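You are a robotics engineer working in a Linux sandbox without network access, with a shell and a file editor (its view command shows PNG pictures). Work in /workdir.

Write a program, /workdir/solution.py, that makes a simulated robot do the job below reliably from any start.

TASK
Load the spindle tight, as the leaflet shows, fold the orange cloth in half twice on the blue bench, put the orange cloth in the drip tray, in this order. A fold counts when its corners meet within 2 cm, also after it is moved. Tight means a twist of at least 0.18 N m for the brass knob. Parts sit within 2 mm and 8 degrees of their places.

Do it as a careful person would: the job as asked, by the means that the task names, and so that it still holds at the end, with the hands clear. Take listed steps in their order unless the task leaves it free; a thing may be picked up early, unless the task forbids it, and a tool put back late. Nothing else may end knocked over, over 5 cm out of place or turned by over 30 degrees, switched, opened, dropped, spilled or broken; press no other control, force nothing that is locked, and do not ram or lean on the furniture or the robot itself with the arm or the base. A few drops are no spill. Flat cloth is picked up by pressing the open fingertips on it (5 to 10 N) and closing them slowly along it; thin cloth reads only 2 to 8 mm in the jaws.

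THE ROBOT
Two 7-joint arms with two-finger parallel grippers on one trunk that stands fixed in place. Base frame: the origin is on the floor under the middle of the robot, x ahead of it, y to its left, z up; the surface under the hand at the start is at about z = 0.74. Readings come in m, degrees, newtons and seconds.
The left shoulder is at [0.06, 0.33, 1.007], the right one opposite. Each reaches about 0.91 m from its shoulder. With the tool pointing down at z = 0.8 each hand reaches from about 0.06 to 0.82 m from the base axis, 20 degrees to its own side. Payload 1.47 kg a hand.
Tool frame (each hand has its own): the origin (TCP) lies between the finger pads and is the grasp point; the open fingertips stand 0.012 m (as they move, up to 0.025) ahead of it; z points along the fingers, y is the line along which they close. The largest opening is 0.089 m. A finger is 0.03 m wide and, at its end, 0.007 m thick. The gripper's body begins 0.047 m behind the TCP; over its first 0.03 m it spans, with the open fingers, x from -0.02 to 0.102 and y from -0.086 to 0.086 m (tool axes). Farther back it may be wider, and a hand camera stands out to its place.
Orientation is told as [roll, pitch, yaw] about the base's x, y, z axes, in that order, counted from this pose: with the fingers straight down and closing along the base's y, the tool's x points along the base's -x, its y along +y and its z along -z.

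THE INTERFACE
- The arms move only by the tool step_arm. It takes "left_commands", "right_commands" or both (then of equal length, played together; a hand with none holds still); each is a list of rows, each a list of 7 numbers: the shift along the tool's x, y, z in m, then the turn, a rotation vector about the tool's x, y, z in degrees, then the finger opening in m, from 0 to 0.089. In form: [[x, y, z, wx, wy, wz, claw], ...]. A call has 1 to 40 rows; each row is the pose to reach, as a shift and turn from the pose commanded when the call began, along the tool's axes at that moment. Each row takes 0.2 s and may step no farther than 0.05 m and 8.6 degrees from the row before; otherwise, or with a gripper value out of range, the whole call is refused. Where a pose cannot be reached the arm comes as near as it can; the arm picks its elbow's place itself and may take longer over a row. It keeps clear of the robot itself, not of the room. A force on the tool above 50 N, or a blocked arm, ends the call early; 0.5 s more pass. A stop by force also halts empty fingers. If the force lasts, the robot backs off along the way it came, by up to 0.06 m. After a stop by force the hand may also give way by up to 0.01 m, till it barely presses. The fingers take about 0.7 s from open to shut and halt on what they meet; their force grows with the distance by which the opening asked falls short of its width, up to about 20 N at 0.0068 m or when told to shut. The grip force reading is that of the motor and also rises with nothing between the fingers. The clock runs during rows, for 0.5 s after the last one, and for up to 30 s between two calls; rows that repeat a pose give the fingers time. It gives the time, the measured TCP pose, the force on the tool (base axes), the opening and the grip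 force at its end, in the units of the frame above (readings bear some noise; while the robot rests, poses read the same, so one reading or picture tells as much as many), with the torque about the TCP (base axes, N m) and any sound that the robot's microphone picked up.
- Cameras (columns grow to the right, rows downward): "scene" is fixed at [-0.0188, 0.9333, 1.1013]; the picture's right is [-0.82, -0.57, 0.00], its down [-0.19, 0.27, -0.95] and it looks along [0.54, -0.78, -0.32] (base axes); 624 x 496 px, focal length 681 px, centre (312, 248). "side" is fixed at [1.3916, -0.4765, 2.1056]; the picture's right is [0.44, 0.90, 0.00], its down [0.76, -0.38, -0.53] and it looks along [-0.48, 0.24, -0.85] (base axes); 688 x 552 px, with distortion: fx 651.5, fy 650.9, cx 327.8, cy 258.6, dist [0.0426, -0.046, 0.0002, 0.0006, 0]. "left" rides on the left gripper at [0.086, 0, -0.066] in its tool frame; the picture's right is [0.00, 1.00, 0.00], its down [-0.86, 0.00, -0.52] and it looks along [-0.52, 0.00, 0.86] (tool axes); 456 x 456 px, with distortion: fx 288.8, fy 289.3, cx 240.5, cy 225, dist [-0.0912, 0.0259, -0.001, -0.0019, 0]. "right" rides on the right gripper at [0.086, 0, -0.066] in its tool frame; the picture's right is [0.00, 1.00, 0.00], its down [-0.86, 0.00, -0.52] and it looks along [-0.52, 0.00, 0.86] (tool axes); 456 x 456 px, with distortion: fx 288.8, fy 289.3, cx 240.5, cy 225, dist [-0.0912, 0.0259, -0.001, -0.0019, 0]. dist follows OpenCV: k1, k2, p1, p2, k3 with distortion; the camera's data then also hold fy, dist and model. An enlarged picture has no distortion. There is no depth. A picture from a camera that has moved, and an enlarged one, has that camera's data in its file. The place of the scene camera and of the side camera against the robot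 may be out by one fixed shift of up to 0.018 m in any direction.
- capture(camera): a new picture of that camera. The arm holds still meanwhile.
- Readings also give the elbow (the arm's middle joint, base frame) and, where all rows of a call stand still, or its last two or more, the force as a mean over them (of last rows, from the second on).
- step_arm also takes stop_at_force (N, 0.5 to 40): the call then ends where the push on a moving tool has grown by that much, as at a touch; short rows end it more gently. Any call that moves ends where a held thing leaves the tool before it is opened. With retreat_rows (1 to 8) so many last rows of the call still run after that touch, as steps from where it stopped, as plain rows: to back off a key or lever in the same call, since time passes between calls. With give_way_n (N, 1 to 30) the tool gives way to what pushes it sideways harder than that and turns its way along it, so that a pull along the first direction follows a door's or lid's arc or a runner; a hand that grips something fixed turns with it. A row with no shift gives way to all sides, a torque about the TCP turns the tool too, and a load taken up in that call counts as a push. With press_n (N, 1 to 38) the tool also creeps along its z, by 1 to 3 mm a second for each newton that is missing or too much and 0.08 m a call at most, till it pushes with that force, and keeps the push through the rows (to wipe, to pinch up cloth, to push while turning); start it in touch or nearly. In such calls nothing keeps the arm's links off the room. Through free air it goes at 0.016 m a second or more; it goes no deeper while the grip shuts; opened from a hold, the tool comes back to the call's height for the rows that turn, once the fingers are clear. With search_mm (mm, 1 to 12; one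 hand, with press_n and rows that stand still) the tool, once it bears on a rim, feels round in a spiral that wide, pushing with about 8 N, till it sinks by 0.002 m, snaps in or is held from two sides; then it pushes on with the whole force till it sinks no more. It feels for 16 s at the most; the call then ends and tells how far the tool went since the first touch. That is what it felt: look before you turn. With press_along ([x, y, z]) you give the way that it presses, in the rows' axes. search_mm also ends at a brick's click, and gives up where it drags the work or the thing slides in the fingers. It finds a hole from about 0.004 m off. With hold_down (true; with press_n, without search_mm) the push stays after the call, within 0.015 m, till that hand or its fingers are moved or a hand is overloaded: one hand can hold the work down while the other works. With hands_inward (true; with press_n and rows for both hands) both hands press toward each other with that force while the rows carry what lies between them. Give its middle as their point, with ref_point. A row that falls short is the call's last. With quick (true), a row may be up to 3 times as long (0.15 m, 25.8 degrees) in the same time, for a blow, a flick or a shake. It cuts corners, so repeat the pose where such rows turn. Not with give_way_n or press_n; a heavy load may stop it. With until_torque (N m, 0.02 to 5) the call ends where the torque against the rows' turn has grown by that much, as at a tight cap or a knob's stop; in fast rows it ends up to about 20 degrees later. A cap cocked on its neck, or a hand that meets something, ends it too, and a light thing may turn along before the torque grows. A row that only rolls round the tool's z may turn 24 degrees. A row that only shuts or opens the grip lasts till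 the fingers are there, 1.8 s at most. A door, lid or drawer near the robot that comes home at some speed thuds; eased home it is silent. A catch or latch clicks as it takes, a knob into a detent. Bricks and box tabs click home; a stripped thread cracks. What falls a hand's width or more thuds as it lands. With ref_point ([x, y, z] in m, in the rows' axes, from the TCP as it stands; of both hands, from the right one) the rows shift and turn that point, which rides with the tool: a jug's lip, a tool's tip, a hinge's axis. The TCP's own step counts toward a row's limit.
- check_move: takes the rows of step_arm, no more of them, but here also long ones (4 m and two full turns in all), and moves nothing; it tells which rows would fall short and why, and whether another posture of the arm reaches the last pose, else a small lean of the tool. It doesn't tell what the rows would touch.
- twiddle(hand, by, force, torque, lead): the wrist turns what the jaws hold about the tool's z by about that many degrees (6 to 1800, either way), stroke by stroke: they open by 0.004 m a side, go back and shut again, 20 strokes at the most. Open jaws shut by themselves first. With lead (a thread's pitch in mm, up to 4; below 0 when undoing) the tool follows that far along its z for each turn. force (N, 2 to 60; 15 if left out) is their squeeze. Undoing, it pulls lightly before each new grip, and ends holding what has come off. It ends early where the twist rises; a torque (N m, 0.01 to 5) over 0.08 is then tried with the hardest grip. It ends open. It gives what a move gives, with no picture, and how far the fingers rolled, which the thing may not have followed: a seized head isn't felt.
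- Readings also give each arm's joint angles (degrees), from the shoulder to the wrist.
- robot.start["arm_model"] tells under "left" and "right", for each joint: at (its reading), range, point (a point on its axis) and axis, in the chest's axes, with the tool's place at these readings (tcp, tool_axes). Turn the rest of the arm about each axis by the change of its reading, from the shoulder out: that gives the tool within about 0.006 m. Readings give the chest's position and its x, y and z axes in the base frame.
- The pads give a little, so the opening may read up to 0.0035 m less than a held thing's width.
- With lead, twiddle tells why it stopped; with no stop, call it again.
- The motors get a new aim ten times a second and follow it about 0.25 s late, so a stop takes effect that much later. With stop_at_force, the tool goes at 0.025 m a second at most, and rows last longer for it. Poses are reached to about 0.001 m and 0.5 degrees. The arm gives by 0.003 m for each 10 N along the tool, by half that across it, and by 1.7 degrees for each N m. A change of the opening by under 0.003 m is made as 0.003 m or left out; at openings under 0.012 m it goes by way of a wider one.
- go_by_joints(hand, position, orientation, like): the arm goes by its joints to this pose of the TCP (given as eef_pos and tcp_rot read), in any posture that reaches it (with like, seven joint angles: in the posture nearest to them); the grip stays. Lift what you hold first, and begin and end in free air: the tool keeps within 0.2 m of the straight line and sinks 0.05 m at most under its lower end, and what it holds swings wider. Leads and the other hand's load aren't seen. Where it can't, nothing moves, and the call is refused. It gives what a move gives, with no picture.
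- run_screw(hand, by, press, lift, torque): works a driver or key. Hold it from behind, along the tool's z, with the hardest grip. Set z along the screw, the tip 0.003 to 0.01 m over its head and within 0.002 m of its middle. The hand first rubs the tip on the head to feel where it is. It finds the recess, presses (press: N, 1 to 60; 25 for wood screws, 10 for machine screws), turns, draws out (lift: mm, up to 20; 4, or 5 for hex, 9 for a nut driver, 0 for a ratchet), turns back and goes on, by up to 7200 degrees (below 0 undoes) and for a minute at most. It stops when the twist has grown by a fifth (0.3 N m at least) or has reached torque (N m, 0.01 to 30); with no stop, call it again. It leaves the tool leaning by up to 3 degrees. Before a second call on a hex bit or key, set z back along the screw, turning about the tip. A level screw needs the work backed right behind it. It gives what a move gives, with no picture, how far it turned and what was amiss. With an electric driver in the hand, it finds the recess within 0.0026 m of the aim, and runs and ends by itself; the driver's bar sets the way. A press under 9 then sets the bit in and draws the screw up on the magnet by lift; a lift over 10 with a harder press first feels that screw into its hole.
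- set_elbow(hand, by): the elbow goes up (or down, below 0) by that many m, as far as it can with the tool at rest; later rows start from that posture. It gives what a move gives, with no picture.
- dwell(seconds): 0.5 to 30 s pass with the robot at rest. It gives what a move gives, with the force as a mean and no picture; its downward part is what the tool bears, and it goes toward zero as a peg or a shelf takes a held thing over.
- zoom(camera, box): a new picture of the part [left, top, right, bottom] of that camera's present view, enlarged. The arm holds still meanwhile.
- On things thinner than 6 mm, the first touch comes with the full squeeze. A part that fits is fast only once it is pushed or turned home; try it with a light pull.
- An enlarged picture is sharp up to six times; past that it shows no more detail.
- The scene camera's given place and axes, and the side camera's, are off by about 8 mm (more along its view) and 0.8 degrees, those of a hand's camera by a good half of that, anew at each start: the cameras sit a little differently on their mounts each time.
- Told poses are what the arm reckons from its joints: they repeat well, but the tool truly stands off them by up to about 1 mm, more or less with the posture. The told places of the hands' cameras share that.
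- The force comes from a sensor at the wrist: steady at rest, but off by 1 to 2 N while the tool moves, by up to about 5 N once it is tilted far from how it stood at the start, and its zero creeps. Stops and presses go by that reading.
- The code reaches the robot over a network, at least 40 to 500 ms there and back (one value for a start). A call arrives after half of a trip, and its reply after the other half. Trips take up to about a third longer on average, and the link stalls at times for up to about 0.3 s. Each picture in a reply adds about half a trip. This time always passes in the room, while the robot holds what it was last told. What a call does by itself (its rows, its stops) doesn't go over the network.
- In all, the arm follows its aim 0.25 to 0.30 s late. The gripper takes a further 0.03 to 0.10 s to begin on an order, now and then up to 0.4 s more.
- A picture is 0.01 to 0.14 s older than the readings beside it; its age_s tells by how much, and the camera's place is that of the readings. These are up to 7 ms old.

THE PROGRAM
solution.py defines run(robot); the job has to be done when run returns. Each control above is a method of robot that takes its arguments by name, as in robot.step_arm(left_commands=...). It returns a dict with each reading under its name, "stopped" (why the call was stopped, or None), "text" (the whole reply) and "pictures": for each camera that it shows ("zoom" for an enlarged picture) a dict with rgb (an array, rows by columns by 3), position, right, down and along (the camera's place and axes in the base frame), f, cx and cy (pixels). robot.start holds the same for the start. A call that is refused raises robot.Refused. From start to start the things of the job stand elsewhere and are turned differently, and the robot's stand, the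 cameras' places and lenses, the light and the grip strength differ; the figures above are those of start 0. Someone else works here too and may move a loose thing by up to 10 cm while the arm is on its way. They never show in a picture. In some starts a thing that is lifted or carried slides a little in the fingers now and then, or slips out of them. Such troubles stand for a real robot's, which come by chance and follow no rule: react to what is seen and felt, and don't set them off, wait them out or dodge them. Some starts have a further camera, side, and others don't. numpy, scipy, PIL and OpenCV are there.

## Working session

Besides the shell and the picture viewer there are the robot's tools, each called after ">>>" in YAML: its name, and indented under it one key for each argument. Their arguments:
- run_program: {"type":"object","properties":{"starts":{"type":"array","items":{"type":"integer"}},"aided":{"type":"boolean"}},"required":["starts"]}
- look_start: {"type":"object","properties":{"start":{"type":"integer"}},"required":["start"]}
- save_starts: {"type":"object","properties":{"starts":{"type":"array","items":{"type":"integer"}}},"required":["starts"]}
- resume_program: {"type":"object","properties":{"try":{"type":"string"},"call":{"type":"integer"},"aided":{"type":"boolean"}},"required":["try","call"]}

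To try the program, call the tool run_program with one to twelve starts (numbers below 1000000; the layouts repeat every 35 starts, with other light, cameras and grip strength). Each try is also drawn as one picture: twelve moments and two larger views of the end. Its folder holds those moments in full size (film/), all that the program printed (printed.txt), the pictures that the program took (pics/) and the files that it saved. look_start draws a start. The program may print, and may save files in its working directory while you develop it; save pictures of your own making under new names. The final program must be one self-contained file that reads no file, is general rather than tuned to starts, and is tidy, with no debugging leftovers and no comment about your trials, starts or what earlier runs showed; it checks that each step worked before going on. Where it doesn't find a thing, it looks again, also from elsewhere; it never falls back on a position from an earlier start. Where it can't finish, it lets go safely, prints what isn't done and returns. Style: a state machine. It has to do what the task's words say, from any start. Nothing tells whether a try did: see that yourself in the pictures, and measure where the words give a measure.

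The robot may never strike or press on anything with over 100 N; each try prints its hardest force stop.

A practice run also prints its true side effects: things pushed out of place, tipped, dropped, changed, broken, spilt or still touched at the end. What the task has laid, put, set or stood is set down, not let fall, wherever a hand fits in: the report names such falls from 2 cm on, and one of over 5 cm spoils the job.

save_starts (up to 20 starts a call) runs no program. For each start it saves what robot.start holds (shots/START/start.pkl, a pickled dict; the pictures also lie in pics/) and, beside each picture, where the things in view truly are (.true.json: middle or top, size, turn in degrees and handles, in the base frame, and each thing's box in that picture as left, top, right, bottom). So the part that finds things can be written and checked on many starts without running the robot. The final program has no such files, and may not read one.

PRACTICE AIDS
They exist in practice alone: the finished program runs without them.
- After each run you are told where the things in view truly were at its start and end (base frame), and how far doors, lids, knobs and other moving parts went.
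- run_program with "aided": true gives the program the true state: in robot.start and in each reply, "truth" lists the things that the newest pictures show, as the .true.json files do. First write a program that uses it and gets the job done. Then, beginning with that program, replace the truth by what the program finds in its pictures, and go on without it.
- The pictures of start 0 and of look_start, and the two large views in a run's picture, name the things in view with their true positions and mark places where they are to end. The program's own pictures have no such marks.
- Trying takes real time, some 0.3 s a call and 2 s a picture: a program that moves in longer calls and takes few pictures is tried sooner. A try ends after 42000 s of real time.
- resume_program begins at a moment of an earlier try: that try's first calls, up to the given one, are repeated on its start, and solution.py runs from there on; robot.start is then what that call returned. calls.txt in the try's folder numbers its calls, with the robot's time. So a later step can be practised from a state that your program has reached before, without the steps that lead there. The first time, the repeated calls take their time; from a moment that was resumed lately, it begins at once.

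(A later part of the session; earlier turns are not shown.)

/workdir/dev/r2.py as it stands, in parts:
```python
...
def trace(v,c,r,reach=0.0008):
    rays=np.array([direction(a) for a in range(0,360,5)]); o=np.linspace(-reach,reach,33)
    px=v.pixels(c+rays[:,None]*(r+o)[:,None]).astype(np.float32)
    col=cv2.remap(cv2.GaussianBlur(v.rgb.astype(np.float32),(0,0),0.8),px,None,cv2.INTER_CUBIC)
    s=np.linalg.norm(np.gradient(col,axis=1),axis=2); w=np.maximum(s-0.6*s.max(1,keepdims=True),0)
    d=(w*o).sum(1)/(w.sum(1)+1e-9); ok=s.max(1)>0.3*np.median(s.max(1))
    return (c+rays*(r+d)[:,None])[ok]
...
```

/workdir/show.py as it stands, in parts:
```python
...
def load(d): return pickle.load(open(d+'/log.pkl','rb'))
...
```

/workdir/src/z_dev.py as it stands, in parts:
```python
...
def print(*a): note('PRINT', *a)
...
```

```bash
cd /workdir; ./tr 055_start67 163 170; echo; ./tr 055_start58 80 95; echo; ./tr 055_start55 252 258; echo; ./tr 055_start57 210 222; echo; ./tr 055_start68 213 226; ./lc 055 400 | grep -o "^[0-9]*:\|far [0-9][0-9];\|far [0-9];" | tr '\n' ' '
```

```text
163 223.1  l 2  [0.5686,0.1886,0.7883] [-0.3,0.0,-120.1] [-0.4,-0.3,-0.2] 0.0324 0.0 [-11,29,28,114,-20,42,89] 
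164 224.5  l 1 {'sf': 6} [0.5691,0.1884,0.7671] [-0.3,0.0,-120.1] [-0.3,-0.4,0.0] 0.032 0.0 [-10,31,26,114,-21,40,90] 
165 225.7  l 1  [0.5691,0.1884,0.7672] [-0.2,0.0,-120.1] [-0.5,-0.3,0.1] 0.0168 21.5 [-10,31,26,114,-21,40,90] 
166 227.8  l 7  [0.5687,0.189,0.9267] [-0.3,0.0,-120.1] [0.3,-0.4,-0.5] 0.0168 21.1 [-13,15,31,107,-9,60,82] 
167 229.5  l 6  [0.3854,0.2144,0.9249] [0.5,0.1,-120.0] [0.2,-0.3,0.0] 0.0084 0.2 [-13,-25,31,146,15,57,67] S 6 : the held t
168 230.9  l 1  [0.385,0.214,0.9251] [0.4,0.1,-120.0] [-0.1,-0.3,0.4] 0.0244 0.1 [-13,-25,31,145,15,57,67] 
169 231.8  l 1  [0.3854,0.2142,0.9265] [-0.1,0.3,-120.0] [-0.3,-0.2,0.0] 0.0244 0.0 [-13,-25,31,145,14,58,68] 
170 232.7  r 1  [0.3199,-0.45,1.0571] [-0.1,0.2,179.9] [-0.2,-0.3,0.1] 0.0888 0.0 [-24,-38,0,135,0,83,-24] 

80 90.9  l 2  [0.6696,0.2249,0.7874] [0.1,-22.3,-90.0] [0.0,-0.4,-0.2] 0.032 0.1 [-10,42,17,92,15,47,82] 
81 91.9  l 2  [0.67,0.2237,0.7866] [-0.1,-21.8,-89.9] [-0.3,-0.4,-0.3] 0.032 0.0 [-10,42,16,92,15,47,83] 
82 93.1  l 1 {'sf': 6} [0.6701,0.2238,0.7694] [-0.1,-21.8,-89.9] [-0.2,-0.3,0.0] 0.032 0.0 [-9,44,16,92,15,46,82] 
83 94.1  l 1  [0.6701,0.2238,0.7693] [-0.1,-21.8,-89.9] [-0.2,-0.3,-0.4] 0.0168 22.4 [-9,44,16,92,15,46,82] 
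84 96.1  l 7  [0.6691,0.2242,0.9239] [-0.2,-21.8,-89.9] [0.0,-0.4,-0.6] 0.0168 22.5 [-9,31,16,86,15,64,87] 
85 99.1  l 20  [0.6597,0.1908,0.9252] [0.1,-21.5,-165.8] [0.0,0.0,-1.1] 0.0168 22.6 [5,64,20,24,-7,112,29] 
86 99.9  l 16  [0.6592,0.1911,0.9255] [0.1,-21.4,-166.8] [0.0,0.1,-0.5] 0.0168 23.0 [5,64,19,24,-7,112,28] 
87 101.0  l 2  [0.6592,0.1911,0.9255] [0.1,-21.4,-166.7] [0.2,-0.1,-0.7] 0.0168 22.9 [5,64,19,24,-7,112,28] 
88 102.0  l 1  [0.6582,0.191,0.9253] [0.0,-21.6,-166.7] [0.1,0.3,-0.4] 0.0168 22.2 [5,63,19,26,-7,111,28] 
89 102.8  r 1  [0.3201,-0.4503,1.0573] [-0.2,0.2,-179.9] [-0.4,-0.3,0.2] 0.0887 0.0 [-25,-38,0,135,0,83,-25] 
90 103.6  r 1  [0.3201,-0.4503,1.0574] [-0.2,0.3,-179.9] [-0.3,-0.3,0.0] 0.0887 0.0 [-25,-38,0,135,0,83,-25] 
91 104.5 set_elbow l 0  [0.6585,0.1906,0.9249] [0.1,-21.5,-166.7] [0.2,-0.1,-0.5] 0.0168 22.3 [5,63,19,26,-6,111,28] 
92 105.5  r 2  [0.32,-0.4503,1.0573] [-0.1,-0.2,179.6] [-0.1,-0.5,0.2] 0.0887 0.0 [-25,-38,0,135,0,83,-24] 
93 108.1  l 9  [0.5224,0.2566,1.0683] [0.0,31.1,171.1] [0.1,-0.4,-0.2] 0.008 0.1 [-8,-25,15,136,11,38,-8] S 9 : the held t
94 109.0  l 1  [0.5225,0.2563,1.0688] [0.0,31.1,171.0] [0.1,-0.3,0.0] 0.024 0.1 [-8,-25,15,136,11,38,-8] 
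95 109.8  l 1  [0.5225,0.2563,1.0687] [0.0,31.1,171.0] [0.1,-0.3,0.1] 0.024 0.0 [-8,-25,15,136,11,38,-8] 

252 360.8  l 1 {'sf': 6} [0.4171,0.4268,0.7756] [0.4,-0.3,-150.0] [0.1,0.0,-0.1] 0.0413 0.1 [7,4,-22,150,5,27,11] 
253 362.0  l 1  [0.4169,0.4269,0.7757] [0.2,-0.3,-150.0] [0.2,-0.1,0.1] 0.026 28.2 [7,4,-22,150,4,27,12] 
254 364.1  l 7  [0.4172,0.4266,0.9271] [0.2,-0.3,-149.9] [-0.2,-0.6,-0.4] 0.026 28.5 [5,-17,-20,140,-7,56,20] 
255 367.1  l 11  [0.6831,0.1521,0.9269] [-0.2,0.3,-142.4] [0.4,-0.3,-0.2] 0.026 28.2 [21,38,-8,70,5,72,51] 
257 368.7  l 1  [0.6824,0.1529,0.9272] [0.3,0.1,-142.5] [0.2,-0.7,-1.1] 0.026 27.7 [21,38,-8,71,5,72,51] 
258 369.6  r 1  [0.3204,-0.4499,1.0565] [0.1,-0.1,-180.0] [0.3,0.0,0.7] 0.0887 0.1 [-24,-38,0,135,0,83,-24] 

210 265.3  l 7  [0.6008,0.2686,0.9267] [0.1,-0.1,130.2] [-0.4,0.3,-1.2] 0.0258 24.8 [-25,20,36,103,-13,62,-34] 
211 267.9  l 10  [0.5484,0.1603,0.927] [0.1,0.0,-165.1] [0.1,0.1,-1.1] 0.0258 25.1 [-10,13,32,110,-8,59,40] 
213 271.3 go_by_joints r 0  [0.4221,0.0342,0.9714] [-0.1,64.1,-135.3] [0.1,0.6,0.6] 0.0887 0.1 [35,1,11,157,1,-42,-1] 
214 273.3  r 7  [0.4783,0.0907,0.7791] [-0.3,64.1,-135.3] [-0.1,0.4,0.9] 0.0541 0.1 [38,49,9,130,2,-63,-7] 
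216 276.9  r 2 {'sf': 4} [0.5275,0.1406,0.7792] [-0.3,64.1,-135.3] [-1.1,1.6,0.9] 0.0541 0.2 [39,54,8,116,2,-53,-8] 
217 278.0  r 1 {'sf': 3} [0.5276,0.1405,0.7786] [-0.2,64.1,-135.3] [-0.6,1.0,0.9] 0.0541 0.4 [39,54,8,116,2,-53,-8] S 1 : the force
218 278.8  l 1  [0.5484,0.1603,0.9271] [0.1,0.0,-165.2] [-0.2,0.2,-1.1] 0.0258 25.0 [-10,13,32,110,-8,59,40] 
219 280.1  r 1  [0.5276,0.1405,0.7786] [-0.2,64.1,-135.3] [-0.2,0.6,0.5] 0.07 0.0 [39,54,8,116,2,-53,-8] 
220 281.5  r 4  [0.5278,0.1406,0.7859] [-0.2,64.1,-135.3] [0.0,0.6,0.7] 0.07 0.0 [39,53,8,116,2,-53,-8] 
221 283.3  r 6  [0.4925,0.1045,0.8015] [-0.3,64.1,-135.4] [-0.1,0.7,0.6] 0.07 0.1 [38,46,9,128,2,-58,-7] 
222 284.9  r 5  [0.4706,0.0838,0.9851] [0.0,64.0,-135.2] [-0.3,0.2,0.5] 0.07 0.1 [35,9,12,143,4,-36,-4] 

213 276.6  r 2 {'sf': 4} [0.5211,0.3324,0.7789] [0.8,64.1,-124.1] [-0.4,-1.1,-1.3] 0.054 0.0 [61,71,-12,75,-7,-30,17] 
214 277.9  r 1 {'sf': 3} [0.5205,0.333,0.7708] [0.6,64.2,-124.2] [-0.2,-1.1,-0.9] 0.054 0.1 [61,72,-12,74,-7,-30,17] S 1 : the force
215 281.1  r 9 {'press_n': 20} [0.5225,0.337,0.7703] [0.6,66.9,-124.2] [-3.3,-4.6,19.5] 0.05 5.5 [61,75,-13,70,-5,-32,16] 
216 282.7  l 5  [0.5347,0.356,0.9267] [0.2,0.0,-124.8] [-0.1,-0.1,-0.6] 0.026 27.7 [-32,4,30,120,-2,57,54] 
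217 283.6  l 2  [0.5347,0.3557,0.9006] [0.2,0.0,-124.9] [-0.1,-0.3,-0.5] 0.026 28.0 [-32,6,29,122,-4,52,55] 
218 284.6  l 2  [0.5355,0.3559,0.901] [-0.1,0.0,-124.6] [0.0,-0.2,-0.6] 0.026 27.7 [-32,7,29,121,-4,53,55] 
220 289.0  l 16  [0.5391,0.3616,0.9016] [0.1,0.1,-16.2] [-0.1,-0.2,-0.8] 0.026 28.1 [-23,7,20,121,-3,53,162] 
221 290.0  l 2  [0.5389,0.3615,0.9007] [0.1,0.1,-16.2] [-0.1,-0.2,-0.8] 0.026 27.6 [-23,7,20,121,-3,53,162] 
222 291.2  l 2  [0.5387,0.3608,0.8905] [0.1,0.1,-16.2] [-0.1,-0.3,-0.7] 0.026 27.6 [-23,8,20,122,-3,51,163] 
223 292.1  l 2  [0.5396,0.3618,0.8911] [0.1,0.1,-16.2] [0.1,-0.2,-0.7] 0.026 27.7 [-23,8,20,121,-4,51,163] S 2 : the held 
224 293.1  l 2  [0.5387,0.362,0.9268] [0.1,0.1,-16.2] [0.0,-0.2,-1.0] 0.026 27.8 [-23,5,20,119,-2,57,162] 
225 294.4  r 1  [0.5227,0.34,0.7671] [1.9,66.7,-122.3] [2.0,3.8,16.3] 0.0708 0.0 [61,76,-12,69,-6,-32,16] 
226 295.8  r 4  [0.5217,0.339,0.7679] [1.0,66.1,-123.2] [1.3,4.5,11.0] 0.0704 0.1 [60,75,-12,70,-6,-31,16] 
52: 53: 54: 55: 57: 58: 59: 61: 64: 66: 67: 68: 
```

```bash
cd /workdir; for d in runs/055_*; do echo "${d##*start} $(grep -o 'far [0-9]*' $d/dbg.txt | tr '\n' ' ') $(grep '^pinch' $d/dbg.txt | tr '\n' ' ') $(grep ^seats $d/dbg.txt | sed 's/.*spot errs//') $(grep ^fix $d/dbg.txt) $(grep calibration $d/dbg.txt | cut -d' ' -f3 | tr '\n' ' ')"; done; grep -h -B1 "held thing left" runs/05[05]_*/dbg.txt | grep -v "^--\|PRINT" | grep "left hand" | wc -l
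```

```text
52 far 415 far 299 far 13 far 10  pinch [0.0024, 0.0027] pinch [0.0054, 0.0051] pinch [0.0048]   [1.2, 2.1] time 610.5 pics 67 fix [-2.7, 0.8, 6.4] [0.08 0.49 0.08] 0.8011 1.0726 
53 far 415 far 298 far 13 far 10  pinch [0.0025, 0.0025] pinch [0.0036, 0.0053] pinch [0.0059]   [1.1, 2.0] time 701.5 pics 77 fix [0.2, -0.0, 6.1] [ 0.27 -0.17 -0.2 ] 0.7648 0.7647 
54 far 415 far 298 far 12 far 7  pinch [0.0025, 0.0025] pinch [0.0036, 0.0056] pinch [0.0053]   [1.1, 1.9] time 623.2 pics 67 fix [0.2, 4.1, 1.2] [-0.09 -0.13 -0.27] 0.5431 0.5905 
55 far 415 far 298 far 13 far 9  pinch [0.0025, 0.0025] pinch [0.0035, 0.0055] pinch [0.0065]   [0.7, 2.1] time 766.5 pics 101 fix [1.1, -2.8, 4.0] [ 0.08 -0.18 -0.25] 0.4981 0.6452 
57 far 415 far 298 far 12 far 7  pinch [0.0024, 0.0024] pinch [0.0037, 0.0054] pinch [0.0054]   [1.1, 2.5] time 643.6 pics 91 fix [-1.8, -3.3, 1.4] [-0.15  0.07  0.33] 0.3241 0.6513 0.838 
58 far 415 far 415 far 298 far 13 far 9  pinch [0.0024, 0.0024] pinch [0.0041, 0.0053] pinch [0.0053]   [1.0, 3.2] time 665.8 pics 92 fix [-1.8, 0.3, 2.7] [-0.25 -0.12 -0.02] 0.339 0.3317 0.5382 
59 far 416 far 297 far 13 far 8  pinch [0.003, 0.003] pinch [0.0041, 0.0056] pinch [0.0056]   [1.1, 2.5] time 682.9 pics 78 fix [3.7, 3.2, 3.2] [ 0.3   0.55 -0.05] 0.6901 1.2001 
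61 far 415 far 298 far 24 far 13  pinch [0.0022, 0.0022] pinch [0.0037, 0.0033] pinch [0.0044]   [1.1, 1.6] time 715.3 pics 96 fix [-3.7, 4.4, -0.6] [ 0.    0.19 -0.19] 0.5237 0.9182 
64 far 415 far 299 far 13 far 9  pinch [0.0023, 0.0023] pinch [0.0048, 0.0055] pinch [0.0048]   [1.2, 2.3] time 654.8 pics 68 fix [2.5, 0.5, -2.3] [-0.35  0.47 -0.  ] 0.5124 1.0311 
66 far 415 far 415 far 298 far 17 far 11  pinch [0.0023, 0.0023] pinch [0.0032, 0.0055] pinch [0.006]   [0.8, 2.1] time 667.2 pics 87 fix [2.7, -1.0, 6.7] [ 0.03 -0.01 -0.33] 0.8387 0.8374 
67    [1.0, 2.1] time 770.2 pics 187 fix [3.6, -1.6, -4.2] [ 0.32 -0.14  0.33] 0.7899 0.7215 
68 far 415 far 298 far 16 far 12  pinch [0.0024, 0.0024] pinch [0.0036, 0.006] pinch [0.006]   [0.8, 70.3] time 686.7 pics 91 fix [-2.1, 4.5, 10.1] [-0.17  0.38 -0.1 ] 1.2571 1.2683 
16
```

```bash
cd /workdir; for d in runs/050_* runs/055_*; do echo "${d##*start} $(awk '/fold_again/{f=1} /\] stow/{f=0} f&&/^pinch/{printf "%s ",$0} f&&/^cloth/{sub(/.*size/,"");l=$0} END{print l}' $d/dbg.txt | sed 's/pinch //g; s/0\.00/./g')"; done
```

```text
1 [.36, .23] [.48, .29] [.48, .36]  [150.5, 152.9] own [[71, 74], [57, 73], [73, 53], [65, 73]] near 21 far 26
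10 [.36, .52]  [150.1, 153.2] own [[73, 74], [67, 69], [72, 59], [71, 70]] near 12 far 15
11 [.36, .65]  [150.5, 152.1] own [[70, 76], [65, 72], [72, 58], [69, 71]] near 14 far 18
12 [.57, .57]  [152.1, 152.4] own [[73, 73], [67, 70], [69, 63], [71, 69]] near 7 far 12
14 [.36, .52]  [151.9, 152.9] own [[73, 72], [67, 68], [68, 60], [70, 68]] near 8 far 13
15 [.47, .32]  [150.2, 157.8] own [[67, 80], [63, 78], [72, 60], [73, 65]] near 7 far 20
2 [.32, .51]  [149.9, 152.1] own [[73, 74], [68, 72], [70, 60], [70, 71]] near 11 far 14
25 [.51, .57]  [152.4, 152.6] own [[72, 75], [66, 72], [69, 65], [69, 72]] near 7 far 11
28 
7 [.34, .3] [.34, .53]  [149.1, 152.5] own [[72, 75], [67, 72], [72, 59], [70, 69]] near 12 far 16
8 [.44, .4]  [151.4, 152.5] own [[72, 72], [68, 70], [70, 60], [70, 69]] near 10 far 13
9 [.36, .52]  [152.2, 152.6] own [[72, 75], [66, 71], [67, 64], [70, 71]] near 8 far 13
52 [.54, .51]  [152.3, 152.8] own [[75, 75], [70, 72], [71, 63], [73, 71]] near 8 far 13
53 [.36, .53]  [150.4, 152.6] own [[76, 71], [70, 68], [72, 59], [73, 68]] near 10 far 13
54 [.36, .56]  [151.5, 151.5] own [[71, 76], [65, 73], [67, 65], [68, 72]] near 8 far 12
55 [.35, .55]  [151.0, 153.9] own [[73, 73], [67, 70], [71, 60], [71, 69]] near 10 far 13
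57 [.37, .54]  [151.5, 153.6] own [[75, 73], [68, 69], [70, 63], [71, 70]] near 7 far 12
58 [.41, .53]  [151.9, 152.6] own [[72, 74], [66, 70], [67, 62], [69, 70]] near 8 far 13
59 [.41, .56]  [150.4, 153.5] own [[73, 71], [68, 68], [71, 59], [71, 68]] near 10 far 13
61 [.37, .33]  [149.3, 155.6] own [[67, 80], [62, 77], [73, 57], [69, 68]] near 12 far 24
64 [.48, .55]  [150.3, 153.0] own [[71, 74], [68, 72], [71, 62], [69, 70]] near 9 far 13
66 [.32, .55]  [150.0, 152.9] own [[72, 74], [67, 71], [72, 58], [69, 71]] near 14 far 17
67 
68 [.36, .6]  [150.4, 153.4] own [[73, 73], [67, 71], [71, 57], [70, 69]] near 13 far 16
```

```bash
cd /workdir; grep -n "" runs/055_start61/dbg.txt | tail -14 | cut -c1-200; ./tr 055_start61 333 352; cat show.py
```

```text
65:[333] fold_again 634.8
66:plan ['left', 'right'] 0.0 6
67:pinch [0.0037, 0.0033]
68:[350] inspect_cloth 676.2
69:cloth [ 0.471 -0.125] yaw -2 size [149.3, 155.6] own [[67, 80], [62, 77], [73, 57], [69, 68]] near 12 far 24
70:[352] stow 680.9
71:tray [ 0.413 -0.417] -6.0 err [-1.2, 2.1] 1
72:pinch [0.0044]
73:[367] inspect_tray 712.7
74:cloth [ 0.411 -0.418] yaw -6 size [149.9, 149.7] own [[72, 72], [70, 71], [77, 61], [72, 64]] near 8 far 13
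75:tray [ 0.413 -0.417] -6.0 err [-1.2, 2.1] 1
76:in tray 0.077
77:PRINT The spindle is loaded tight and the folded cloth lies in the drip tray.
78:seats [0.1, 0.5, 0.5, -0.6, 0.5, 0.4] spot errs [1.1, 1.6] time 715.3 pics 96
334 640.0  l 20  [0.4002,-0.1474,0.9234] [0.0,-18.0,1.5] [-0.5,0.2,0.4] 0.0396 0.0 [60,18,-1,104,-20,50,-107] 
335 643.1  r 11  [0.5323,-0.1436,0.9256] [0.1,-0.3,-178.4] [-0.3,-1.0,-0.8] 0.04 0.1 [-12,12,36,112,-8,59,26] 
336 644.8  l 5  [0.4011,-0.147,0.7953] [0.0,-17.9,1.6] [-0.5,0.3,0.3] 0.0396 0.0 [60,30,-2,109,-26,35,-100] 
337 645.9  l 2  [0.4009,-0.1475,0.7969] [0.2,-18.4,2.1] [-0.2,0.3,0.3] 0.0396 0.0 [61,30,-2,108,-26,35,-99] 
339 647.9  r 5  [0.5325,-0.1435,0.7938] [0.0,-0.2,-178.5] [0.0,-0.9,-0.8] 0.04 0.0 [-10,26,32,119,-21,41,34] 
341 649.7  l 1 {'sf': 6} [0.4006,-0.1482,0.7791] [0.2,-18.4,2.0] [-0.3,0.3,0.3] 0.0396 0.0 [62,32,-4,108,-26,33,-98] 
341 649.7  r 1 {'sf': 6} [0.5325,-0.1439,0.7753] [0.0,-0.3,-178.5] [-0.5,-1.0,-0.4] 0.04 0.0 [-8,28,31,119,-22,39,36] 
342 651.8  l 7 {'press_n': 9} [0.4057,-0.1494,0.7692] [0.2,-18.4,2.0] [-2.1,1.6,10.1] 0.04 1.1 [62,34,-4,107,-26,32,-98] 
342 651.8  r 7 {'press_n': 9} [0.534,-0.1432,0.7663] [0.0,0.1,-178.5] [-1.5,-1.9,8.4] 0.0403 1.2 [-8,29,30,119,-24,38,36] 
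343 656.5  l 14 {'press_n': 9} [0.4066,-0.149,0.7699] [-0.2,-18.3,1.8] [0.1,1.1,8.8] 0.0037 27.7 [61,34,-4,108,-26,31,-99] 
343 656.5  r 14 {'press_n': 9} [0.5346,-0.1423,0.7671] [0.2,0.3,-178.1] [-0.7,-0.1,9.6] 0.0033 28.0 [-7,29,30,119,-24,38,36] 
344 657.8  l 3  [0.4047,-0.148,0.7817] [0.2,-18.1,1.7] [-0.1,0.2,0.1] 0.0037 27.9 [61,32,-4,108,-26,33,-99] 
344 657.8  r 3  [0.5322,-0.1447,0.7796] [0.4,-0.1,-178.1] [-0.3,-1.1,-0.6] 0.0033 28.3 [-8,27,31,119,-22,40,35] 
345 660.1  l 8  [0.4011,-0.1472,0.9227] [0.2,-18.2,1.7] [1.2,0.1,0.1] 0.0037 28.4 [59,19,1,104,-21,51,-106] 
345 660.1  r 8  [0.5313,-0.1447,0.9211] [-0.3,-0.2,-178.2] [-1.5,-0.9,-0.6] 0.0033 28.0 [-13,12,37,113,-8,58,25] 
346 663.1  l 11  [0.3961,-0.0069,0.9237] [0.2,-18.3,1.7] [3.2,0.3,0.1] 0.0037 27.6 [52,-3,-2,131,-22,42,-113] 
346 663.1  r 11  [0.527,-0.0032,0.9219] [-0.3,-0.2,-178.1] [-3.9,-0.7,-0.8] 0.0033 27.3 [2,26,39,96,-18,64,44] 
347 668.2  l 22  [0.4016,-0.1825,0.7786] [0.1,-18.2,1.7] [2.0,0.1,1.8] 0.0037 27.9 [62,37,-2,100,-26,37,-98] 
347 668.2  r 22  [0.5325,-0.1791,0.7764] [-0.4,-0.1,-178.6] [-2.7,-0.8,0.1] 0.0033 27.6 [-14,26,32,122,-22,38,31] 
348 669.5  l 2  [0.4015,-0.1824,0.7786] [0.1,-18.2,1.7] [-0.2,0.1,0.3] 0.0215 0.1 [62,37,-2,100,-26,37,-98] 
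348 669.5  r 2  [0.5327,-0.1791,0.7759] [-0.4,-0.1,-178.6] [0.0,-1.0,-0.9] 0.0218 0.1 [-14,26,32,122,-22,38,31] 
349 672.6  l 12  [0.4024,-0.2121,0.897] [0.1,-18.3,1.7] [-0.2,0.1,0.3] 0.0215 0.0 [61,31,2,89,-22,54,-104] 
349 672.6  r 12  [0.5333,-0.2096,0.8941] [-0.4,0.1,-178.5] [-0.3,-0.5,-0.7] 0.0218 0.1 [-22,10,37,120,-7,52,18] 
350 676.2  r 10  [0.3209,-0.4491,1.0575] [0.4,-0.1,-179.9] [-0.2,-0.4,-0.4] 0.0218 0.0 [-33,-38,6,135,4,83,-29] 
351 680.9  l 20  [0.4081,-0.0556,1.0688] [0.2,31.2,132.3] [-0.6,1.0,-0.1] 0.0888 0.1 [48,-14,0,127,0,36,0] 
import sys,pickle,cv2,numpy as np,glob
def load(d): return pickle.load(open(d+'/log.pkl','rb'))
def img(e): return cv2.imdecode(e['png'],1)[...,::-1].copy()
def mont(ims,cols,S,name='v.png'):
    ims=[cv2.resize(i,(S,int(S*i.shape[0]/i.shape[1])),interpolation=cv2.INTER_AREA) for i in ims]; H=max(i.shape[0] for i in ims)
    ims=[np.vstack([i,np.zeros((H-i.shape[0],S,3),np.uint8)]) for i in ims]
    while len(ims)%cols: ims.append(ims[0]*0)
    cv2.imwrite(name,np.vstack([np.hstack(ims[i:i+cols]) for i in range(0,len(ims),cols)]))
if __name__=='__main__':
    ims=[]
    for d in sorted(glob.glob('runs/'+sys.argv[1])):
        L=load(d)
        for e in eval(sys.argv[2]):
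            i=img(e); cv2.putText(i,f"{d.split('start')[1]}:{e['n']}",(4,26),0,0.9,(0,255,255),2); ims.append(i)
    mont(ims,int(sys.argv[3]),int(sys.argv[4]))
```

```bash
cd /workdir; cat > dev/far.py <<'E'
import sys,re,glob,numpy as np
for d in sorted(sum((glob.glob(f'runs/{r}_start*') for r in sys.argv[1:]),[])):
    L=open(d+'/dbg.txt').read().split('\n'); T=open(d+'/trace.txt').read().split('\n')
    for i,l in enumerate(L):
        if 'fold_again' in l and l.startswith('['):
            n=int(l[1:l.index(']')]); c=[x for x in L[:i] if x.startswith('cloth')][-1]
            p=next((x for x in L[i+1:i+4] if x.startswith('pinch')),None)
            if not p: continue
            mid=np.array(re.search(r'cloth \[(.*?)\]',c)[1].split(),float); yaw=float(re.search(r'yaw (\S+)',c)[1]); own=np.array(eval(re.search(r'own (.*) near',c)[1])); size=eval(re.search(r'size (\[.*?\])',c)[1])
            t=next(x for x in T if x and int(x.split()[0])>n and ' r 14 ' in x); t0=next(x for x in T if x and int(x.split()[0])>n and ' r 7 {' in x)
            v=[eval(x) for x in re.findall(r'\[.*?\]',t)]; v0=[eval(x) for x in re.findall(r'\[.*?\]',t0)]
            a=np.radians(yaw); R=np.array([[np.cos(a),np.sin(a)],[-np.sin(a),np.cos(a)]]); q=R@(np.array(v[0][:2])-mid)*1000; q0=R@(np.array(v0[0][:2])-mid)*1000
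            print(d[5:].replace('_start',':'), p[6:].replace('0.00','.'), 'top edge-f %.1f low edge-f %.1f'%((own[0,0]+own[1,0])/2-q[0],(own[2,0]+own[3,0])/2-q[0]), 'side %.1f %.1f (%.1f)'%((own[0,1]+own[1,1])/2-q[1],(own[2,1]+own[3,1])/2-q[1], q[1]-q0[1]), 'z',v0[0][2],v[0][2],'F',v0[2][2],v[2][2],'rot',v[1][:2],'grip',t.split('] ')[-2].split()[1], size[0])
E
python3 dev/far.py 050 055; cat src/s_pinch3.py
```

```text
050:1 [.36, .23] top edge-f 1.7 low edge-f 0.7 side 0.6 -2.4 (0.1) z 0.7667 0.7675 F 9.2 7.8 rot [-0.1, 0.2] grip 17.3 150.0
050:1 [.48, .29] top edge-f 2.2 low edge-f 3.2 side -0.8 -0.8 (0.2) z 0.766 0.7673 F 8.3 9.5 rot [0.0, 0.3] grip 7.9 149.7
050:1 [.48, .36] top edge-f 4.5 low edge-f 3.0 side -5.3 -0.3 (1.6) z 0.7647 0.7682 F 8.6 9.3 rot [-0.2, 0.5] grip 27.3 149.4
050:10 [.36, .52] top edge-f 2.3 low edge-f 4.8 side -1.0 -4.5 (0.4) z 0.7667 0.7674 F 9.0 9.2 rot [-0.2, 0.3] grip 28.2 149.8
050:11 [.36, .65] top edge-f 5.7 low edge-f 7.2 side 0.5 -3.0 (-2.1) z 0.7662 0.9231 F 9.6 -1.2 rot [0.3, -0.2] grip 0.1 150.2
050:12 [.57, .57] top edge-f 3.7 low edge-f 5.7 side -2.6 -5.1 (-0.0) z 0.7664 0.7672 F 8.6 8.9 rot [0.2, 0.2] grip 20.3 149.9
050:14 [.36, .52] top edge-f 0.9 low edge-f 2.4 side -1.2 -5.2 (-0.2) z 0.7665 0.7675 F 8.7 10.3 rot [0.1, 0.4] grip 24.9 151.1
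050:15 [.47, .32] top edge-f 1.5 low edge-f 2.5 side -1.4 -4.4 (0.2) z 0.7666 0.7675 F 9.0 8.9 rot [0.2, 0.1] grip 22.4 150.5
050:2 [.32, .51] top edge-f 2.9 low edge-f 4.9 side -1.1 -4.6 (0.3) z 0.7666 0.7674 F 9.2 9.3 rot [0.0, 0.5] grip 27.8 149.6
050:25 [.51, .57] top edge-f 2.5 low edge-f 4.5 side -2.1 -5.1 (0.6) z 0.7659 0.7666 F 9.6 8.7 rot [-0.1, 0.2] grip 17.2 150.6
050:7 [.34, .3] top edge-f 2.8 low edge-f 4.3 side -1.1 -4.6 (0.3) z 0.7664 0.7669 F 8.4 7.5 rot [-0.2, 0.4] grip 14.5 150.1
050:7 [.34, .53] top edge-f 4.5 low edge-f 4.0 side -0.8 -4.3 (-0.1) z 0.7654 0.767 F 8.8 9.9 rot [-0.3, 0.2] grip 23.9 148.8
050:8 [.44, .4] top edge-f 2.3 low edge-f 3.8 side -2.3 -5.8 (0.8) z 0.7663 0.7672 F 8.6 7.9 rot [-0.2, 0.7] grip 6.4 150.1
050:9 [.36, .52] top edge-f 0.4 low edge-f 2.9 side -1.1 -3.6 (0.4) z 0.7664 0.7674 F 9.6 8.0 rot [-0.1, 0.3] grip 27.7 150.7
055:52 [.54, .51] top edge-f 3.5 low edge-f 5.5 side -0.2 -3.7 (0.2) z 0.7663 0.7671 F 8.7 9.3 rot [0.0, 0.2] grip 27.2 150.8
055:53 [.36, .53] top edge-f 3.1 low edge-f 5.1 side -0.7 -4.7 (0.2) z 0.7662 0.7672 F 9.1 8.6 rot [0.1, 0.4] grip 22.1 150.1
055:54 [.36, .56] top edge-f 2.7 low edge-f 4.2 side -1.6 -5.1 (0.7) z 0.7664 0.7672 F 9.4 8.7 rot [-0.3, 0.2] grip 22.5 149.5
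055:55 [.35, .55] top edge-f 2.8 low edge-f 3.8 side -0.2 -3.2 (-0.3) z 0.7665 0.7674 F 8.7 8.5 rot [0.0, 0.3] grip 22.8 150.6
055:57 [.37, .54] top edge-f 2.5 low edge-f 4.5 side 0.2 -2.8 (0.8) z 0.7668 0.7675 F 9.1 8.6 rot [-0.1, 0.3] grip 19.9 150.8
055:58 [.41, .53] top edge-f -0.7 low edge-f 1.3 side -1.2 -4.7 (-0.0) z 0.767 0.7677 F 9.9 9.7 rot [0.1, 0.2] grip 28.1 150.0
055:59 [.41, .56] top edge-f 3.6 low edge-f 5.1 side -2.8 -5.8 (0.1) z 0.7661 0.767 F 8.7 8.5 rot [0.0, 0.5] grip 21.2 150.3
055:61 [.37, .33] top edge-f 1.2 low edge-f 3.7 side 0.6 -2.9 (0.9) z 0.7663 0.7671 F 8.4 9.6 rot [0.2, 0.3] grip 28.0 150.4
055:64 [.48, .55] top edge-f 3.9 low edge-f 5.4 side 0.8 -3.2 (-1.6) z 0.7669 0.9252 F 9.4 0.1 rot [0.1, -0.3] grip 0.0 150.3
055:66 [.32, .55] top edge-f 2.6 low edge-f 3.6 side -0.3 -4.3 (-0.1) z 0.7667 0.7674 F 9.5 8.6 rot [-0.3, 0.4] grip 20.3 150.4
055:68 [.36, .6] top edge-f 3.2 low edge-f 3.2 side -0.4 -4.4 (-0.2) z 0.7661 0.7673 F 9.3 8.9 rot [-0.3, 0.5] grip 8.0 149.7
def true_strip(job):
    r = job.arms.call('capture', camera='scene'); T = [t for t in r['truth'] if t['name'] == 'orange cloth']
    if not T: T = [t for t in job.arms.call('capture', camera='right')['truth'] if t['name'] == 'orange cloth']
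    return np.array(T[0]['own_corners'])
def START(job):
    arms = job.arms; job.wake(); job.tight = True; job.loaded = 7; G = globals()
    C = np.array([t for t in arms.robot.start['truth'] if t['name'] == 'orange cloth'][0]['own_corners'])
    yaw = (heading(C[2] + C[3] - C[0] - C[1]) + 45) % 90 - 45
    job.cloth = c = Cloth(at(C.mean(0), BENCH), yaw, 0.298, 0.294); k0 = int(arms.robot.start['pictures']['left']['rgb'].sum())
    def across(view, p, yaw):
        m = (C[0] + C[3]) / 2 if (p - c.middle) @ c.left > 0 else (C[1] + C[2]) / 2
        return p + c.ahead * ((m - p) @ c.ahead + 0.0015), 0.295
    look = job.eyes.look; G['cloth_has_moved'] = lambda *a: False; G['cloth_across'] = across; job.eyes.look = lambda h: None; job.views = [None]
    job.fold_once(); pinch = job.pinch
    for k in range(4):
        C = true_strip(job)
        a, b = C[np.argsort(C[:, 1])[[0, 1]]].mean(0), C[np.argsort(C[:, 1])[[2, 3]]].mean(0); yaw = heading(b - a) - 90
        job.cloth = Cloth(at(C.mean(0), BENCH) - direction(yaw) * 0.069, yaw, 0.15, 0.299)
        def p2(poses, press, least):
            far = list(poses)[1]; poses[far] = poses[far].opened(0.04 if k < 3 else 0.056); pinch(poses, press, (0, 0))
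            v = look(far); tag(v, 'under', pose=tuple(poses[far]), w=arms.width(far))
            if k < 3:
                arms.play({h: [arms.aim[h].moved(-UP * 0.014)] for h in poses}, step=0.01)
                arms.play({h: [arms.aim[h]] for h in poses}, hold=4, press_n=press)
                arms.play({h: [arms.aim[h].opened(p.width)] for h, p in poses.items()}, ramp=8, hold=2, press_n=press)
                raise Trouble('again')
            arms.play({h: [arms.aim[h].moved(UP * 0.02)] for h in poses}, step=0.018, hold=1); tag(look(far), 'under2')
        job.pinch = p2
        try: job.fold_again(); break
        except Trouble as t: note(t); job.free_hands()
    job.pinch = pinch; job.eyes.look = look; job.folds = 2
    if job.inspect_cloth().__name__ == 'stow': job.stow(); job.inspect_tray()
```

```bash
cd /workdir; ls runs | cut -d_ -f1 | uniq -c | tail -22 | tr '\n' ' '; echo; cat src/s_pinch2.py | tail -22; for r in $(ls runs | cut -d_ -f1 | uniq | tail -16 | head -10); do d=$(ls -d runs/${r}_* | head -1); echo "$r: $(head -12 $d/dbg.txt | grep -v '^\[' | tr '\n' ';' | cut -c1-200)"; done
```

```text
      6 034       6 035       6 036      12 037      12 038       6 039       6 040       6 041       4 042       1 043       1 044       1 045       1 046       1 047       1 048       1 049      12 050       6 051       6 052       1 053       1 054      12 055 
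    C = np.array([t for t in arms.robot.start['truth'] if t['name'] == 'orange cloth'][0]['own_corners'])
    yaw = (heading(C[2] + C[3] - C[0] - C[1]) + 45) % 90 - 45
    job.cloth = c = Cloth(at(C.mean(0), BENCH), yaw, 0.298, 0.294); k0 = int(arms.robot.start['pictures']['left']['rgb'].sum())
    def across(view, p, yaw):
        m = (C[0] + C[3]) / 2 if (p - c.middle) @ c.left > 0 else (C[1] + C[2]) / 2
        return p + c.ahead * ((m - p) @ c.ahead + 0.0015), 0.295
    G['cloth_has_moved'] = lambda *a: False; G['cloth_across'] = across; job.eyes.look = lambda h: None; job.views = [None]
    job.fold_once()
    S = [(.010, .04), (.016, .03), (.022, .04), (.010, .054), (.016, .04), (.010, .03), (0.03, 0.04), (.016, .054)]
    for k in range(8):
        inset, w = S[(k + k0) % 8]; C = true_strip(job)
        a, b = C[np.argsort(C[:, 1])[[0, 1]]].mean(0), C[np.argsort(C[:, 1])[[2, 3]]].mean(0); yaw = heading(b - a) - 90
        edge = at(C.mean(0), BENCH) + direction(yaw) * 0.006 + direction(yaw + 90) * 0.002
        P = {RIGHT: arms.wound(RIGHT, Pose.tips(edge - direction(yaw) * inset, yaw + 180, 0.0, w))}
        job.travel(LEFT, job.park(LEFT)) if k == 0 else None
        job.travel(RIGHT, P[RIGHT]) if k == 0 else None
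        arms.settle(RIGHT, P[RIGHT].moved(UP * 0.012))
        arms.play({h: [arms.aim[h]] for h in P}, hold=6, press_n=9); z = arms.point(RIGHT)[2]
        if arms.play({h: [arms.aim[h].opened(0.0)] for h in P}, ramp=12, hold=2, press_n=9): arms.play({h: [arms.aim[h].opened(0.0)] for h in P}, hold=2)
        note('R', mm(inset), mm(w), mm(arms.width(RIGHT)), mm(z - BENCH - finger_reach(w)), mm((C[2] + C[3] - C[0] - C[1]) @ direction(yaw) / 2))
        arms.play({h: [arms.aim[h].opened(w)] for h in P}, ramp=8, hold=2, press_n=9)
        arms.take_reading(RIGHT); arms.go(RIGHT, arms.aim[RIGHT].moved(UP * 0.04))
040: seen 2 views 7 missing [] maxerr 8 ;calibration misfit 0.6542;calibration misfit 0.9703;fix [3.1, -2.0, -5.1] [-0.44  0.14  0.06];seen 2 views 7 missing [] maxerr 2 ;
041: pinch [0.0024, 0.0024];R 16.0 30.0 4.1 2.7 1.6;R 22.0 40.0 3.1 2.5 0.6;R 10.0 54.0 4.3 2.5 1.2;R 16.0 40.0 2.9 2.8 1.1;R 10.0 30.0 2.4 2.5 1.1;R 30.0 40.0 4.1 2.8 2.1;R 16.0 54.0 4.1 2.5 8.1;R 10.0 40
042: pinch [0.0031, 0.0031];plan ['left', 'right'] 0.0 6;pinch [0.0043, 0.006];again;plan ['left', 'right'] 0.0 6;pinch [0.0053, 0.0065];again;
043: (0.065, 0.022), (0.075, 0.15)], width=0.022, step=0.015);  File "solution.py", line 1263, in drape;    self.arms.sweep({hand: [pose.moved(way * far + UP * high).opened(width) for far, high in stations
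044: p9 2.4 27.4;p5 2.4 27.7;r4 2.9 27.3;  ! 24 stopped in row 28 (right hand): the held thing left the tool; the commanded pose is now the measured one;r30 2.4 27.5;l-4 10.8 27.7;seats [] spot errs [0.0, 
045: i11 [3.6, 4.0] 27.3 0.8;cloth [ 0.452 -0.153] yaw -2 size [167.6, 163.2] own [[22, 79], [8, 52], [83, 57], [84, 61]] near 30 far 76;seats [] spot errs [0.0, 0.0] time 643.0 pics 3;
046:   ! 9 stopped in row 11 (right hand): the held thing left the tool; the commanded pose is now the measured one;i11 [3.2, 2.4] 27.7 0.8;n15 [4.8, 2.4] 27.4 -0.3;i16 [3.6, 2.4] 27.5 0.1;  ! 46 stopped i
047:   ! 9 stopped in row 1 (right hand): the held thing left the tool; the commanded pose is now the measured one;g70 [3.6, 4.8] 27.3 0.8;cloth [ 0.468 -0.163] yaw -6 size [157.8, 159.0] own [[71, 78], [6
048: moved [4.1, 1.1, 1.1, 3.1];d5 [4.0, 4.8] 27.4 0.8;cloth [ 0.456 -0.151] yaw 0 size [165.0, 169.5] own [[17, 99], [14, 52], [81, 53], [84, 57]] near 47 far 79;seats [] spot errs [0.0, 0.0] time 654.7 p
049: cloth [ 0.464 -0.185] yaw -5 size [149.1, 292.3] own [[68, 150], [69, -145], [69, -145], [67, 142]] near 8 far 295;plan ['left', 'right'] 0.0 6;pinch [0.0036, 0.0043];cloth [ 0.469 -0.162] yaw -8 size
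```

```bash
cd /workdir; cat runs/041_*/dbg.txt | grep '^R' | awk '{k=$2"/"$3; a[k]=a[k]" "$4} END{for(k in a) print k, a[k]}' | sort; for d in runs/042_* runs/049_*; do grep -h '^pinch\|^cloth' $d/dbg.txt | sed 's/pinch //; s/0\.00/./g; s/cloth.*own//' | tr '\n' ' '; echo; done; python3 - <<'E'
import pickle
from show import *
L=load('runs/055_start61'); print([(e['n'],e['cam'],e['state']) for e in L if e['n']>330])
E
```

```text
10.0/30.0  2.4 4.8 2.4 4.0 4.4 5.9
10.0/40.0  4.8 1.9 3.6 2.4 4.4 3.5
10.0/54.0  4.3 4.8 4.1 3.2 4.8 5.5
16.0/30.0  4.1 4.3 2.4 2.9 2.7 3.9
16.0/40.0  2.9 6.0 2.9 2.9 4.8 5.5
16.0/54.0  4.1 4.0 6.5 6.5 8.2 4.3
22.0/40.0  3.1 5.6 2.4 4.0 4.4 5.1
30.0/40.0  4.1 5.6 10.8 5.3 5.1 7.4
[.31, .31] [.43, .6] [.53, .65] [.48, .67] [.43, .48]  [[67, 71], [64, 69], [68, 57], [64, 68]] near 12 far 14 [.43]  [[72, 78], [70, 77], [73, 71], [77, 55]] near 17 far 23 
[.43, .24] [.43, .56] [.53, .56] [.48, .6] [.48, .48]  [[72, 73], [68, 72], [74, 58], [71, 67]] near 10 far 15 [.48]  [[70, 71], [66, 71], [71, 62], [68, 66]] near 7 far 11 
[.24, .24] [.36, .53] [.41, .55] [.41, .55] [.41, .55]  [[72, 73], [67, 72], [71, 60], [70, 68]] near 9 far 13 [.53]  [[75, 69], [71, 69], [74, 61], [73, 64]] near 6 far 9 
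[.23, .23] [.36, .32] [.43, .43] [.36, .32] [.4, .49]  [[63, 79], [61, 73], [78, 52], [72, 64]] near 13 far 31 [.43]  [[58, 87], [57, 87], [72, 71], [66, 67]] near 9 far 22 
 [[68, 150], [69, -145], [69, -145], [67, 142]] near 8 far 295 [.36, .43]  [[70, 77], [60, 75], [66, 64], [74, 62]] near 10 far 19 [.48]  [[72, 71], [63, 69], [67, 62], [72, 62]] near 8 far 12 
[(333, 'left', 'inspect_cloth'), (338, 'left', 'fold_again'), (340, 'right', 'fold_again'), (352, 'left', 'inspect_cloth'), (355, 'right', 'stow'), (359, 'right', 'stow'), (369, 'right', 'inspect_tray')]
```

```bash
cd /workdir; ./tr 055_start55 287 296; grep -n "REFUSED" runs/0[345]*/dbg.txt | cut -c1-140; for d in runs/055_* runs/050_*; do grep -m1 -B1 "go_by_joints r 0 .*, 6[34]\.., " $d/trace.txt | cut -d' ' -f3,4,7-12 | tr '\n' ' '; grep -m1 "go_by_joints r 0 .*, 6[34]\.., " $d/trace.txt | grep -o "\[[-0-9, ]*\] $"; done
```

```text
287 412.7  l 1 {'sf': 6} [0.5586,0.2591,0.7754] [0.2,0.0,9.8] [-0.4,-0.4,0.3] 0.0425 0.1 [32,26,-24,120,17,37,-174] 
288 413.9  l 1  [0.5595,0.2596,0.7755] [0.2,0.0,9.8] [-0.4,-0.4,0.7] 0.0265 27.6 [32,26,-24,120,17,37,-174] 
289 416.1  l 7  [0.5586,0.2597,0.927] [0.0,0.2,9.9] [0.1,-0.5,-1.1] 0.0265 27.5 [34,10,-27,113,5,59,-166] 
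290 420.9  l 20  [0.6438,0.1867,0.9275] [-0.1,0.4,150.9] [0.0,-0.2,-0.8] 0.0265 28.0 [45,33,-42,87,23,68,-29] 
291 423.5  l 9  [0.6834,0.1519,0.927] [0.1,0.1,-141.9] [-0.4,-0.7,-0.7] 0.0265 27.6 [45,47,-48,68,34,78,37] 
293 427.2 go_by_joints r 0  [0.5417,0.043,0.9714] [0.2,64.1,-142.1] [0.6,-0.2,0.4] 0.0887 0.1 [49,15,-13,137,-4,-36,6] 
294 429.4  r 7  [0.6045,0.092,0.7784] [0.2,64.1,-142.2] [0.7,-0.3,0.7] 0.054 0.1 [46,56,-11,110,-3,-49,11] 
295 430.6  r 2  [0.6044,0.0918,0.7795] [0.2,64.0,-142.1] [0.8,-0.1,0.4] 0.054 0.1 [46,56,-11,110,-3,-49,11] 
runs/034_start0/dbg.txt:50:REFUSED step_arm row 1 steps farther than a row can; nothing moved
runs/034_start0/dbg.txt:53:REFUSED step_arm row 1 steps farther than a row can; nothing moved
runs/034_start0/dbg.txt:56:REFUSED step_arm row 1 steps farther than a row can; nothing moved
runs/034_start0/dbg.txt:59:REFUSED step_arm row 1 steps farther than a row can; nothing moved
runs/034_start0/dbg.txt:62:REFUSED step_arm row 1 steps farther than a row can; nothing moved
runs/034_start3/dbg.txt:56:REFUSED step_arm row 1 steps farther than a row can; nothing moved
runs/034_start3/dbg.txt:59:REFUSED step_arm row 1 steps farther than a row can; nothing moved
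runs/034_start3/dbg.txt:62:REFUSED step_arm row 1 steps farther than a row can; nothing moved
runs/034_start3/dbg.txt:65:REFUSED step_arm row 1 steps farther than a row can; nothing moved
runs/034_start3/dbg.txt:68:REFUSED step_arm row 1 steps farther than a row can; nothing moved
runs/034_start4/dbg.txt:40:REFUSED step_arm row 1 steps farther than a row can; nothing moved
runs/034_start4/dbg.txt:43:REFUSED step_arm row 1 steps farther than a row can; nothing moved
runs/034_start4/dbg.txt:46:REFUSED step_arm row 1 steps farther than a row can; nothing moved
runs/034_start4/dbg.txt:49:REFUSED step_arm row 1 steps farther than a row can; nothing moved
runs/034_start4/dbg.txt:52:REFUSED step_arm row 1 steps farther than a row can; nothing moved
runs/039_start0/dbg.txt:117:REFUSED go_by_joints it found no way there; nothing moved
runs/051_start17/dbg.txt:48:REFUSED go_by_joints it found no way there; nothing moved
runs/051_start17/dbg.txt:54:REFUSED go_by_joints it found no way there; nothing moved
runs/051_start17/dbg.txt:60:REFUSED go_by_joints it found no way there; nothing moved
runs/051_start17/dbg.txt:66:REFUSED go_by_joints it found no way there; nothing moved
runs/055_start55/dbg.txt:46:REFUSED go_by_joints it found no way there; nothing moved
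step_arm l [0.5182, 0.2982, 0.9277] [0.2, 0.1, -95.9] go_by_joints r [0.4125, 0.1538, 0.9704] [0.1, 63.9, -126.1] [50, 13, 4, 140, 2, -37, -2] 
step_arm l [0.4942, 0.2312, 0.9266] [0.3, 0.1, -97.5] go_by_joints r [0.3848, 0.0901, 0.9706] [0.1, 63.9, -127.8] [47, 4, 5, 153, 1, -41, -1] 
step_arm l [0.5564, 0.3428, 0.9262] [0.1, -0.2, -126.4] go_by_joints r [0.4482, 0.1975, 0.9707] [-0.5, 63.9, -126.7] [60, 21, -8, 127, -5, -32, 7] 
step_arm l [0.6834, 0.1519, 0.927] [0.1, 0.1, -141.9] go_by_joints r [0.5417, 0.043, 0.9714] [0.2, 64.1, -142.1] [49, 15, -13, 137, -4, -36, 6] 
step_arm l [0.5484, 0.1603, 0.927] [0.1, 0.0, -165.1] go_by_joints r [0.4221, 0.0342, 0.9714] [-0.1, 64.1, -135.3] [35, 1, 11, 157, 1, -42, -1] 
step_arm l [0.6539, 0.1093, 0.9272] [0.1, 0.4, -173.4] go_by_joints r [0.5108, 0.0028, 0.9709] [-0.5, 63.8, -144.0] [30, 8, 6, 148, 1, -39, -1] 
step_arm l [0.4696, 0.1151, 0.9265] [-0.3, 0.2, -162.2] go_by_joints r [0.3718, 0.008, 0.9707] [0.1, 63.9, -132.6] [43, -8, 4, 167, -1, -43, 1] 
step_arm l [0.5981, 0.1069, 0.928] [0.2, 0.5, -170.9] go_by_joints r [0.4591, -0.0057, 0.9713] [0.1, 63.9, -140.9] [37, 1, 2, 157, 0, -42, 0] 
step_arm l [0.4257, 0.2991, 0.9266] [-0.1, 0.0, -90.1] go_by_joints r [0.3352, 0.1455, 0.9716] [0.3, 63.8, -120.0] [59, 6, 2, 150, 1, -40, -1] 
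step_arm l [0.3747, 0.4384, 0.9255] [0.0, -0.2, -82.2] go_by_joints r [0.3065, 0.2721, 0.9712] [0.4, 63.7, -112.0] [51, 22, 22, 128, 12, -33, -16] 
step_arm l [0.5366, 0.3558, 0.9274] [-0.2, 0.3, -154.5] go_by_joints r [0.4341, 0.2101, 0.971] [-0.2, 63.8, -125.0] [70, 22, -18, 126, -10, -32, 13] 
step_arm l [0.5235, 0.3573, 0.9254] [-0.2, 0.0, -93.8] go_by_joints r [0.4232, 0.2085, 0.9708] [-0.2, 64.0, -124.1] [66, 21, -13, 128, -7, -33, 9] 
step_arm l [0.5163, 0.0924, 0.9254] [-0.1, 0.2, -167.6] go_by_joints r [0.3978, -0.0179, 0.9709] [0.5, 64.1, -137.1] [37, -8, 6, 167, 0, -44, 0] 
step_arm l [0.5225, 0.214, 0.9267] [0.0, 0.2, -160.3] go_by_joints r [0.4048, 0.0799, 0.9709] [0.1, 63.9, -130.1] [43, 4, 7, 152, 1, -41, -1] 
step_arm l [0.5717, 0.1163, 0.9276] [0.3, -0.1, -169.0] go_by_joints r [0.437, -0.0007, 0.971] [-0.3, 64.0, -139.2] [39, -1, 2, 159, 0, -42, 0] 
step_arm l [0.6911, 0.1645, 0.9272] [0.0, 0.1, -111.8] go_by_joints r [0.5504, 0.0541, 0.9708] [0.1, 63.8, -141.8] [52, 17, -17, 134, -7, -35, 9] 
step_arm l [0.5639, 0.0958, 0.9267] [0.3, 0.0, -109.8] go_by_joints r [0.427, -0.0195, 0.9709] [-0.1, 64.1, -139.8] [37, -4, 3, 163, -1, -43, 0] 
step_arm l [0.551, 0.148, 0.9267] [0.3, 0.1, -165.8] go_by_joints r [0.4225, 0.0239, 0.9704] [0.0, 64.1, -135.6] [38, 0, 7, 158, 0, -42, 0] 
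step_arm l [0.32, 0.3322, 0.9264] [0.0, 0.0, -141.3] go_by_joints r [0.2538, 0.1664, 0.9713] [-0.3, 64.0, -111.8] [62, 4, 8, 153, 1, -41, -1] 
step_arm l [0.5017, 0.16, 0.927] [0.2, 0.1, -161.9] go_by_joints r [0.3812, 0.0284, 0.9707] [0.4, 63.9, -131.8] [40, -4, 8, 163, 0, -43, 0] 
step_arm l [0.3353, 0.3731, 0.9263] [-0.3, 0.0, -141.1] go_by_joints r [0.2699, 0.2082, 0.9716] [0.4, 63.9, -110.8] [66, 10, 3, 144, 1, -38, -1] 
step_arm l [0.5709, 0.2169, 0.9284] [0.1, 0.1, -163.3] go_by_joints r [0.4482, 0.0865, 0.9713] [-0.2, 64.0, -133.4] [45, 9, 2, 146, 1, -39, -1] 
```

```bash
cd /workdir; python3 - <<'E'
from show import *
for s,name in ((57,'large stator'),(58,'medium stator')):
    L=load(f'runs/055_start{s}')
    for e in [e for e in L if e['state']=='calibrate'][:6]:
        t=[t for t in e['truth'] if t['name']==name]
        print(s,e['n'],np.round(e['guess'][:2],3),np.round(e['found'][:2],3),t and t[0]['centre'])
E
```

```text
57 17 [0.434 0.249] [0.436 0.253] [0.435, 0.251, 0.75]
57 20 [0.436 0.253] [0.433 0.25 ] [0.435, 0.251, 0.75]
57 23 [0.433 0.25 ] [0.433 0.249] [0.435, 0.251, 0.75]
57 26 [0.433 0.249] [0.437 0.248] [0.435, 0.251, 0.75]
57 29 [0.436 0.25 ] [0.436 0.25 ] [0.496, 0.254, 0.75]
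57 50 [0.497 0.253] [0.496 0.253] [0.496, 0.254, 0.75]
58 15 [0.426 0.244] [0.421 0.246] [0.423, 0.247, 0.748]
58 18 [0.421 0.246] [0.425 0.245] [0.423, 0.247, 0.748]
58 21 [0.425 0.245] [0.426 0.244] [0.423, 0.247, 0.748]
58 24 [0.426 0.244] [0.426 0.249] [0.423, 0.247, 0.748]
58 27 [0.424 0.247] [0.424 0.247] [0.474, 0.322, 0.748]
58 46 [0.477 0.321] [0.475 0.322] [0.474, 0.322, 0.748]
```

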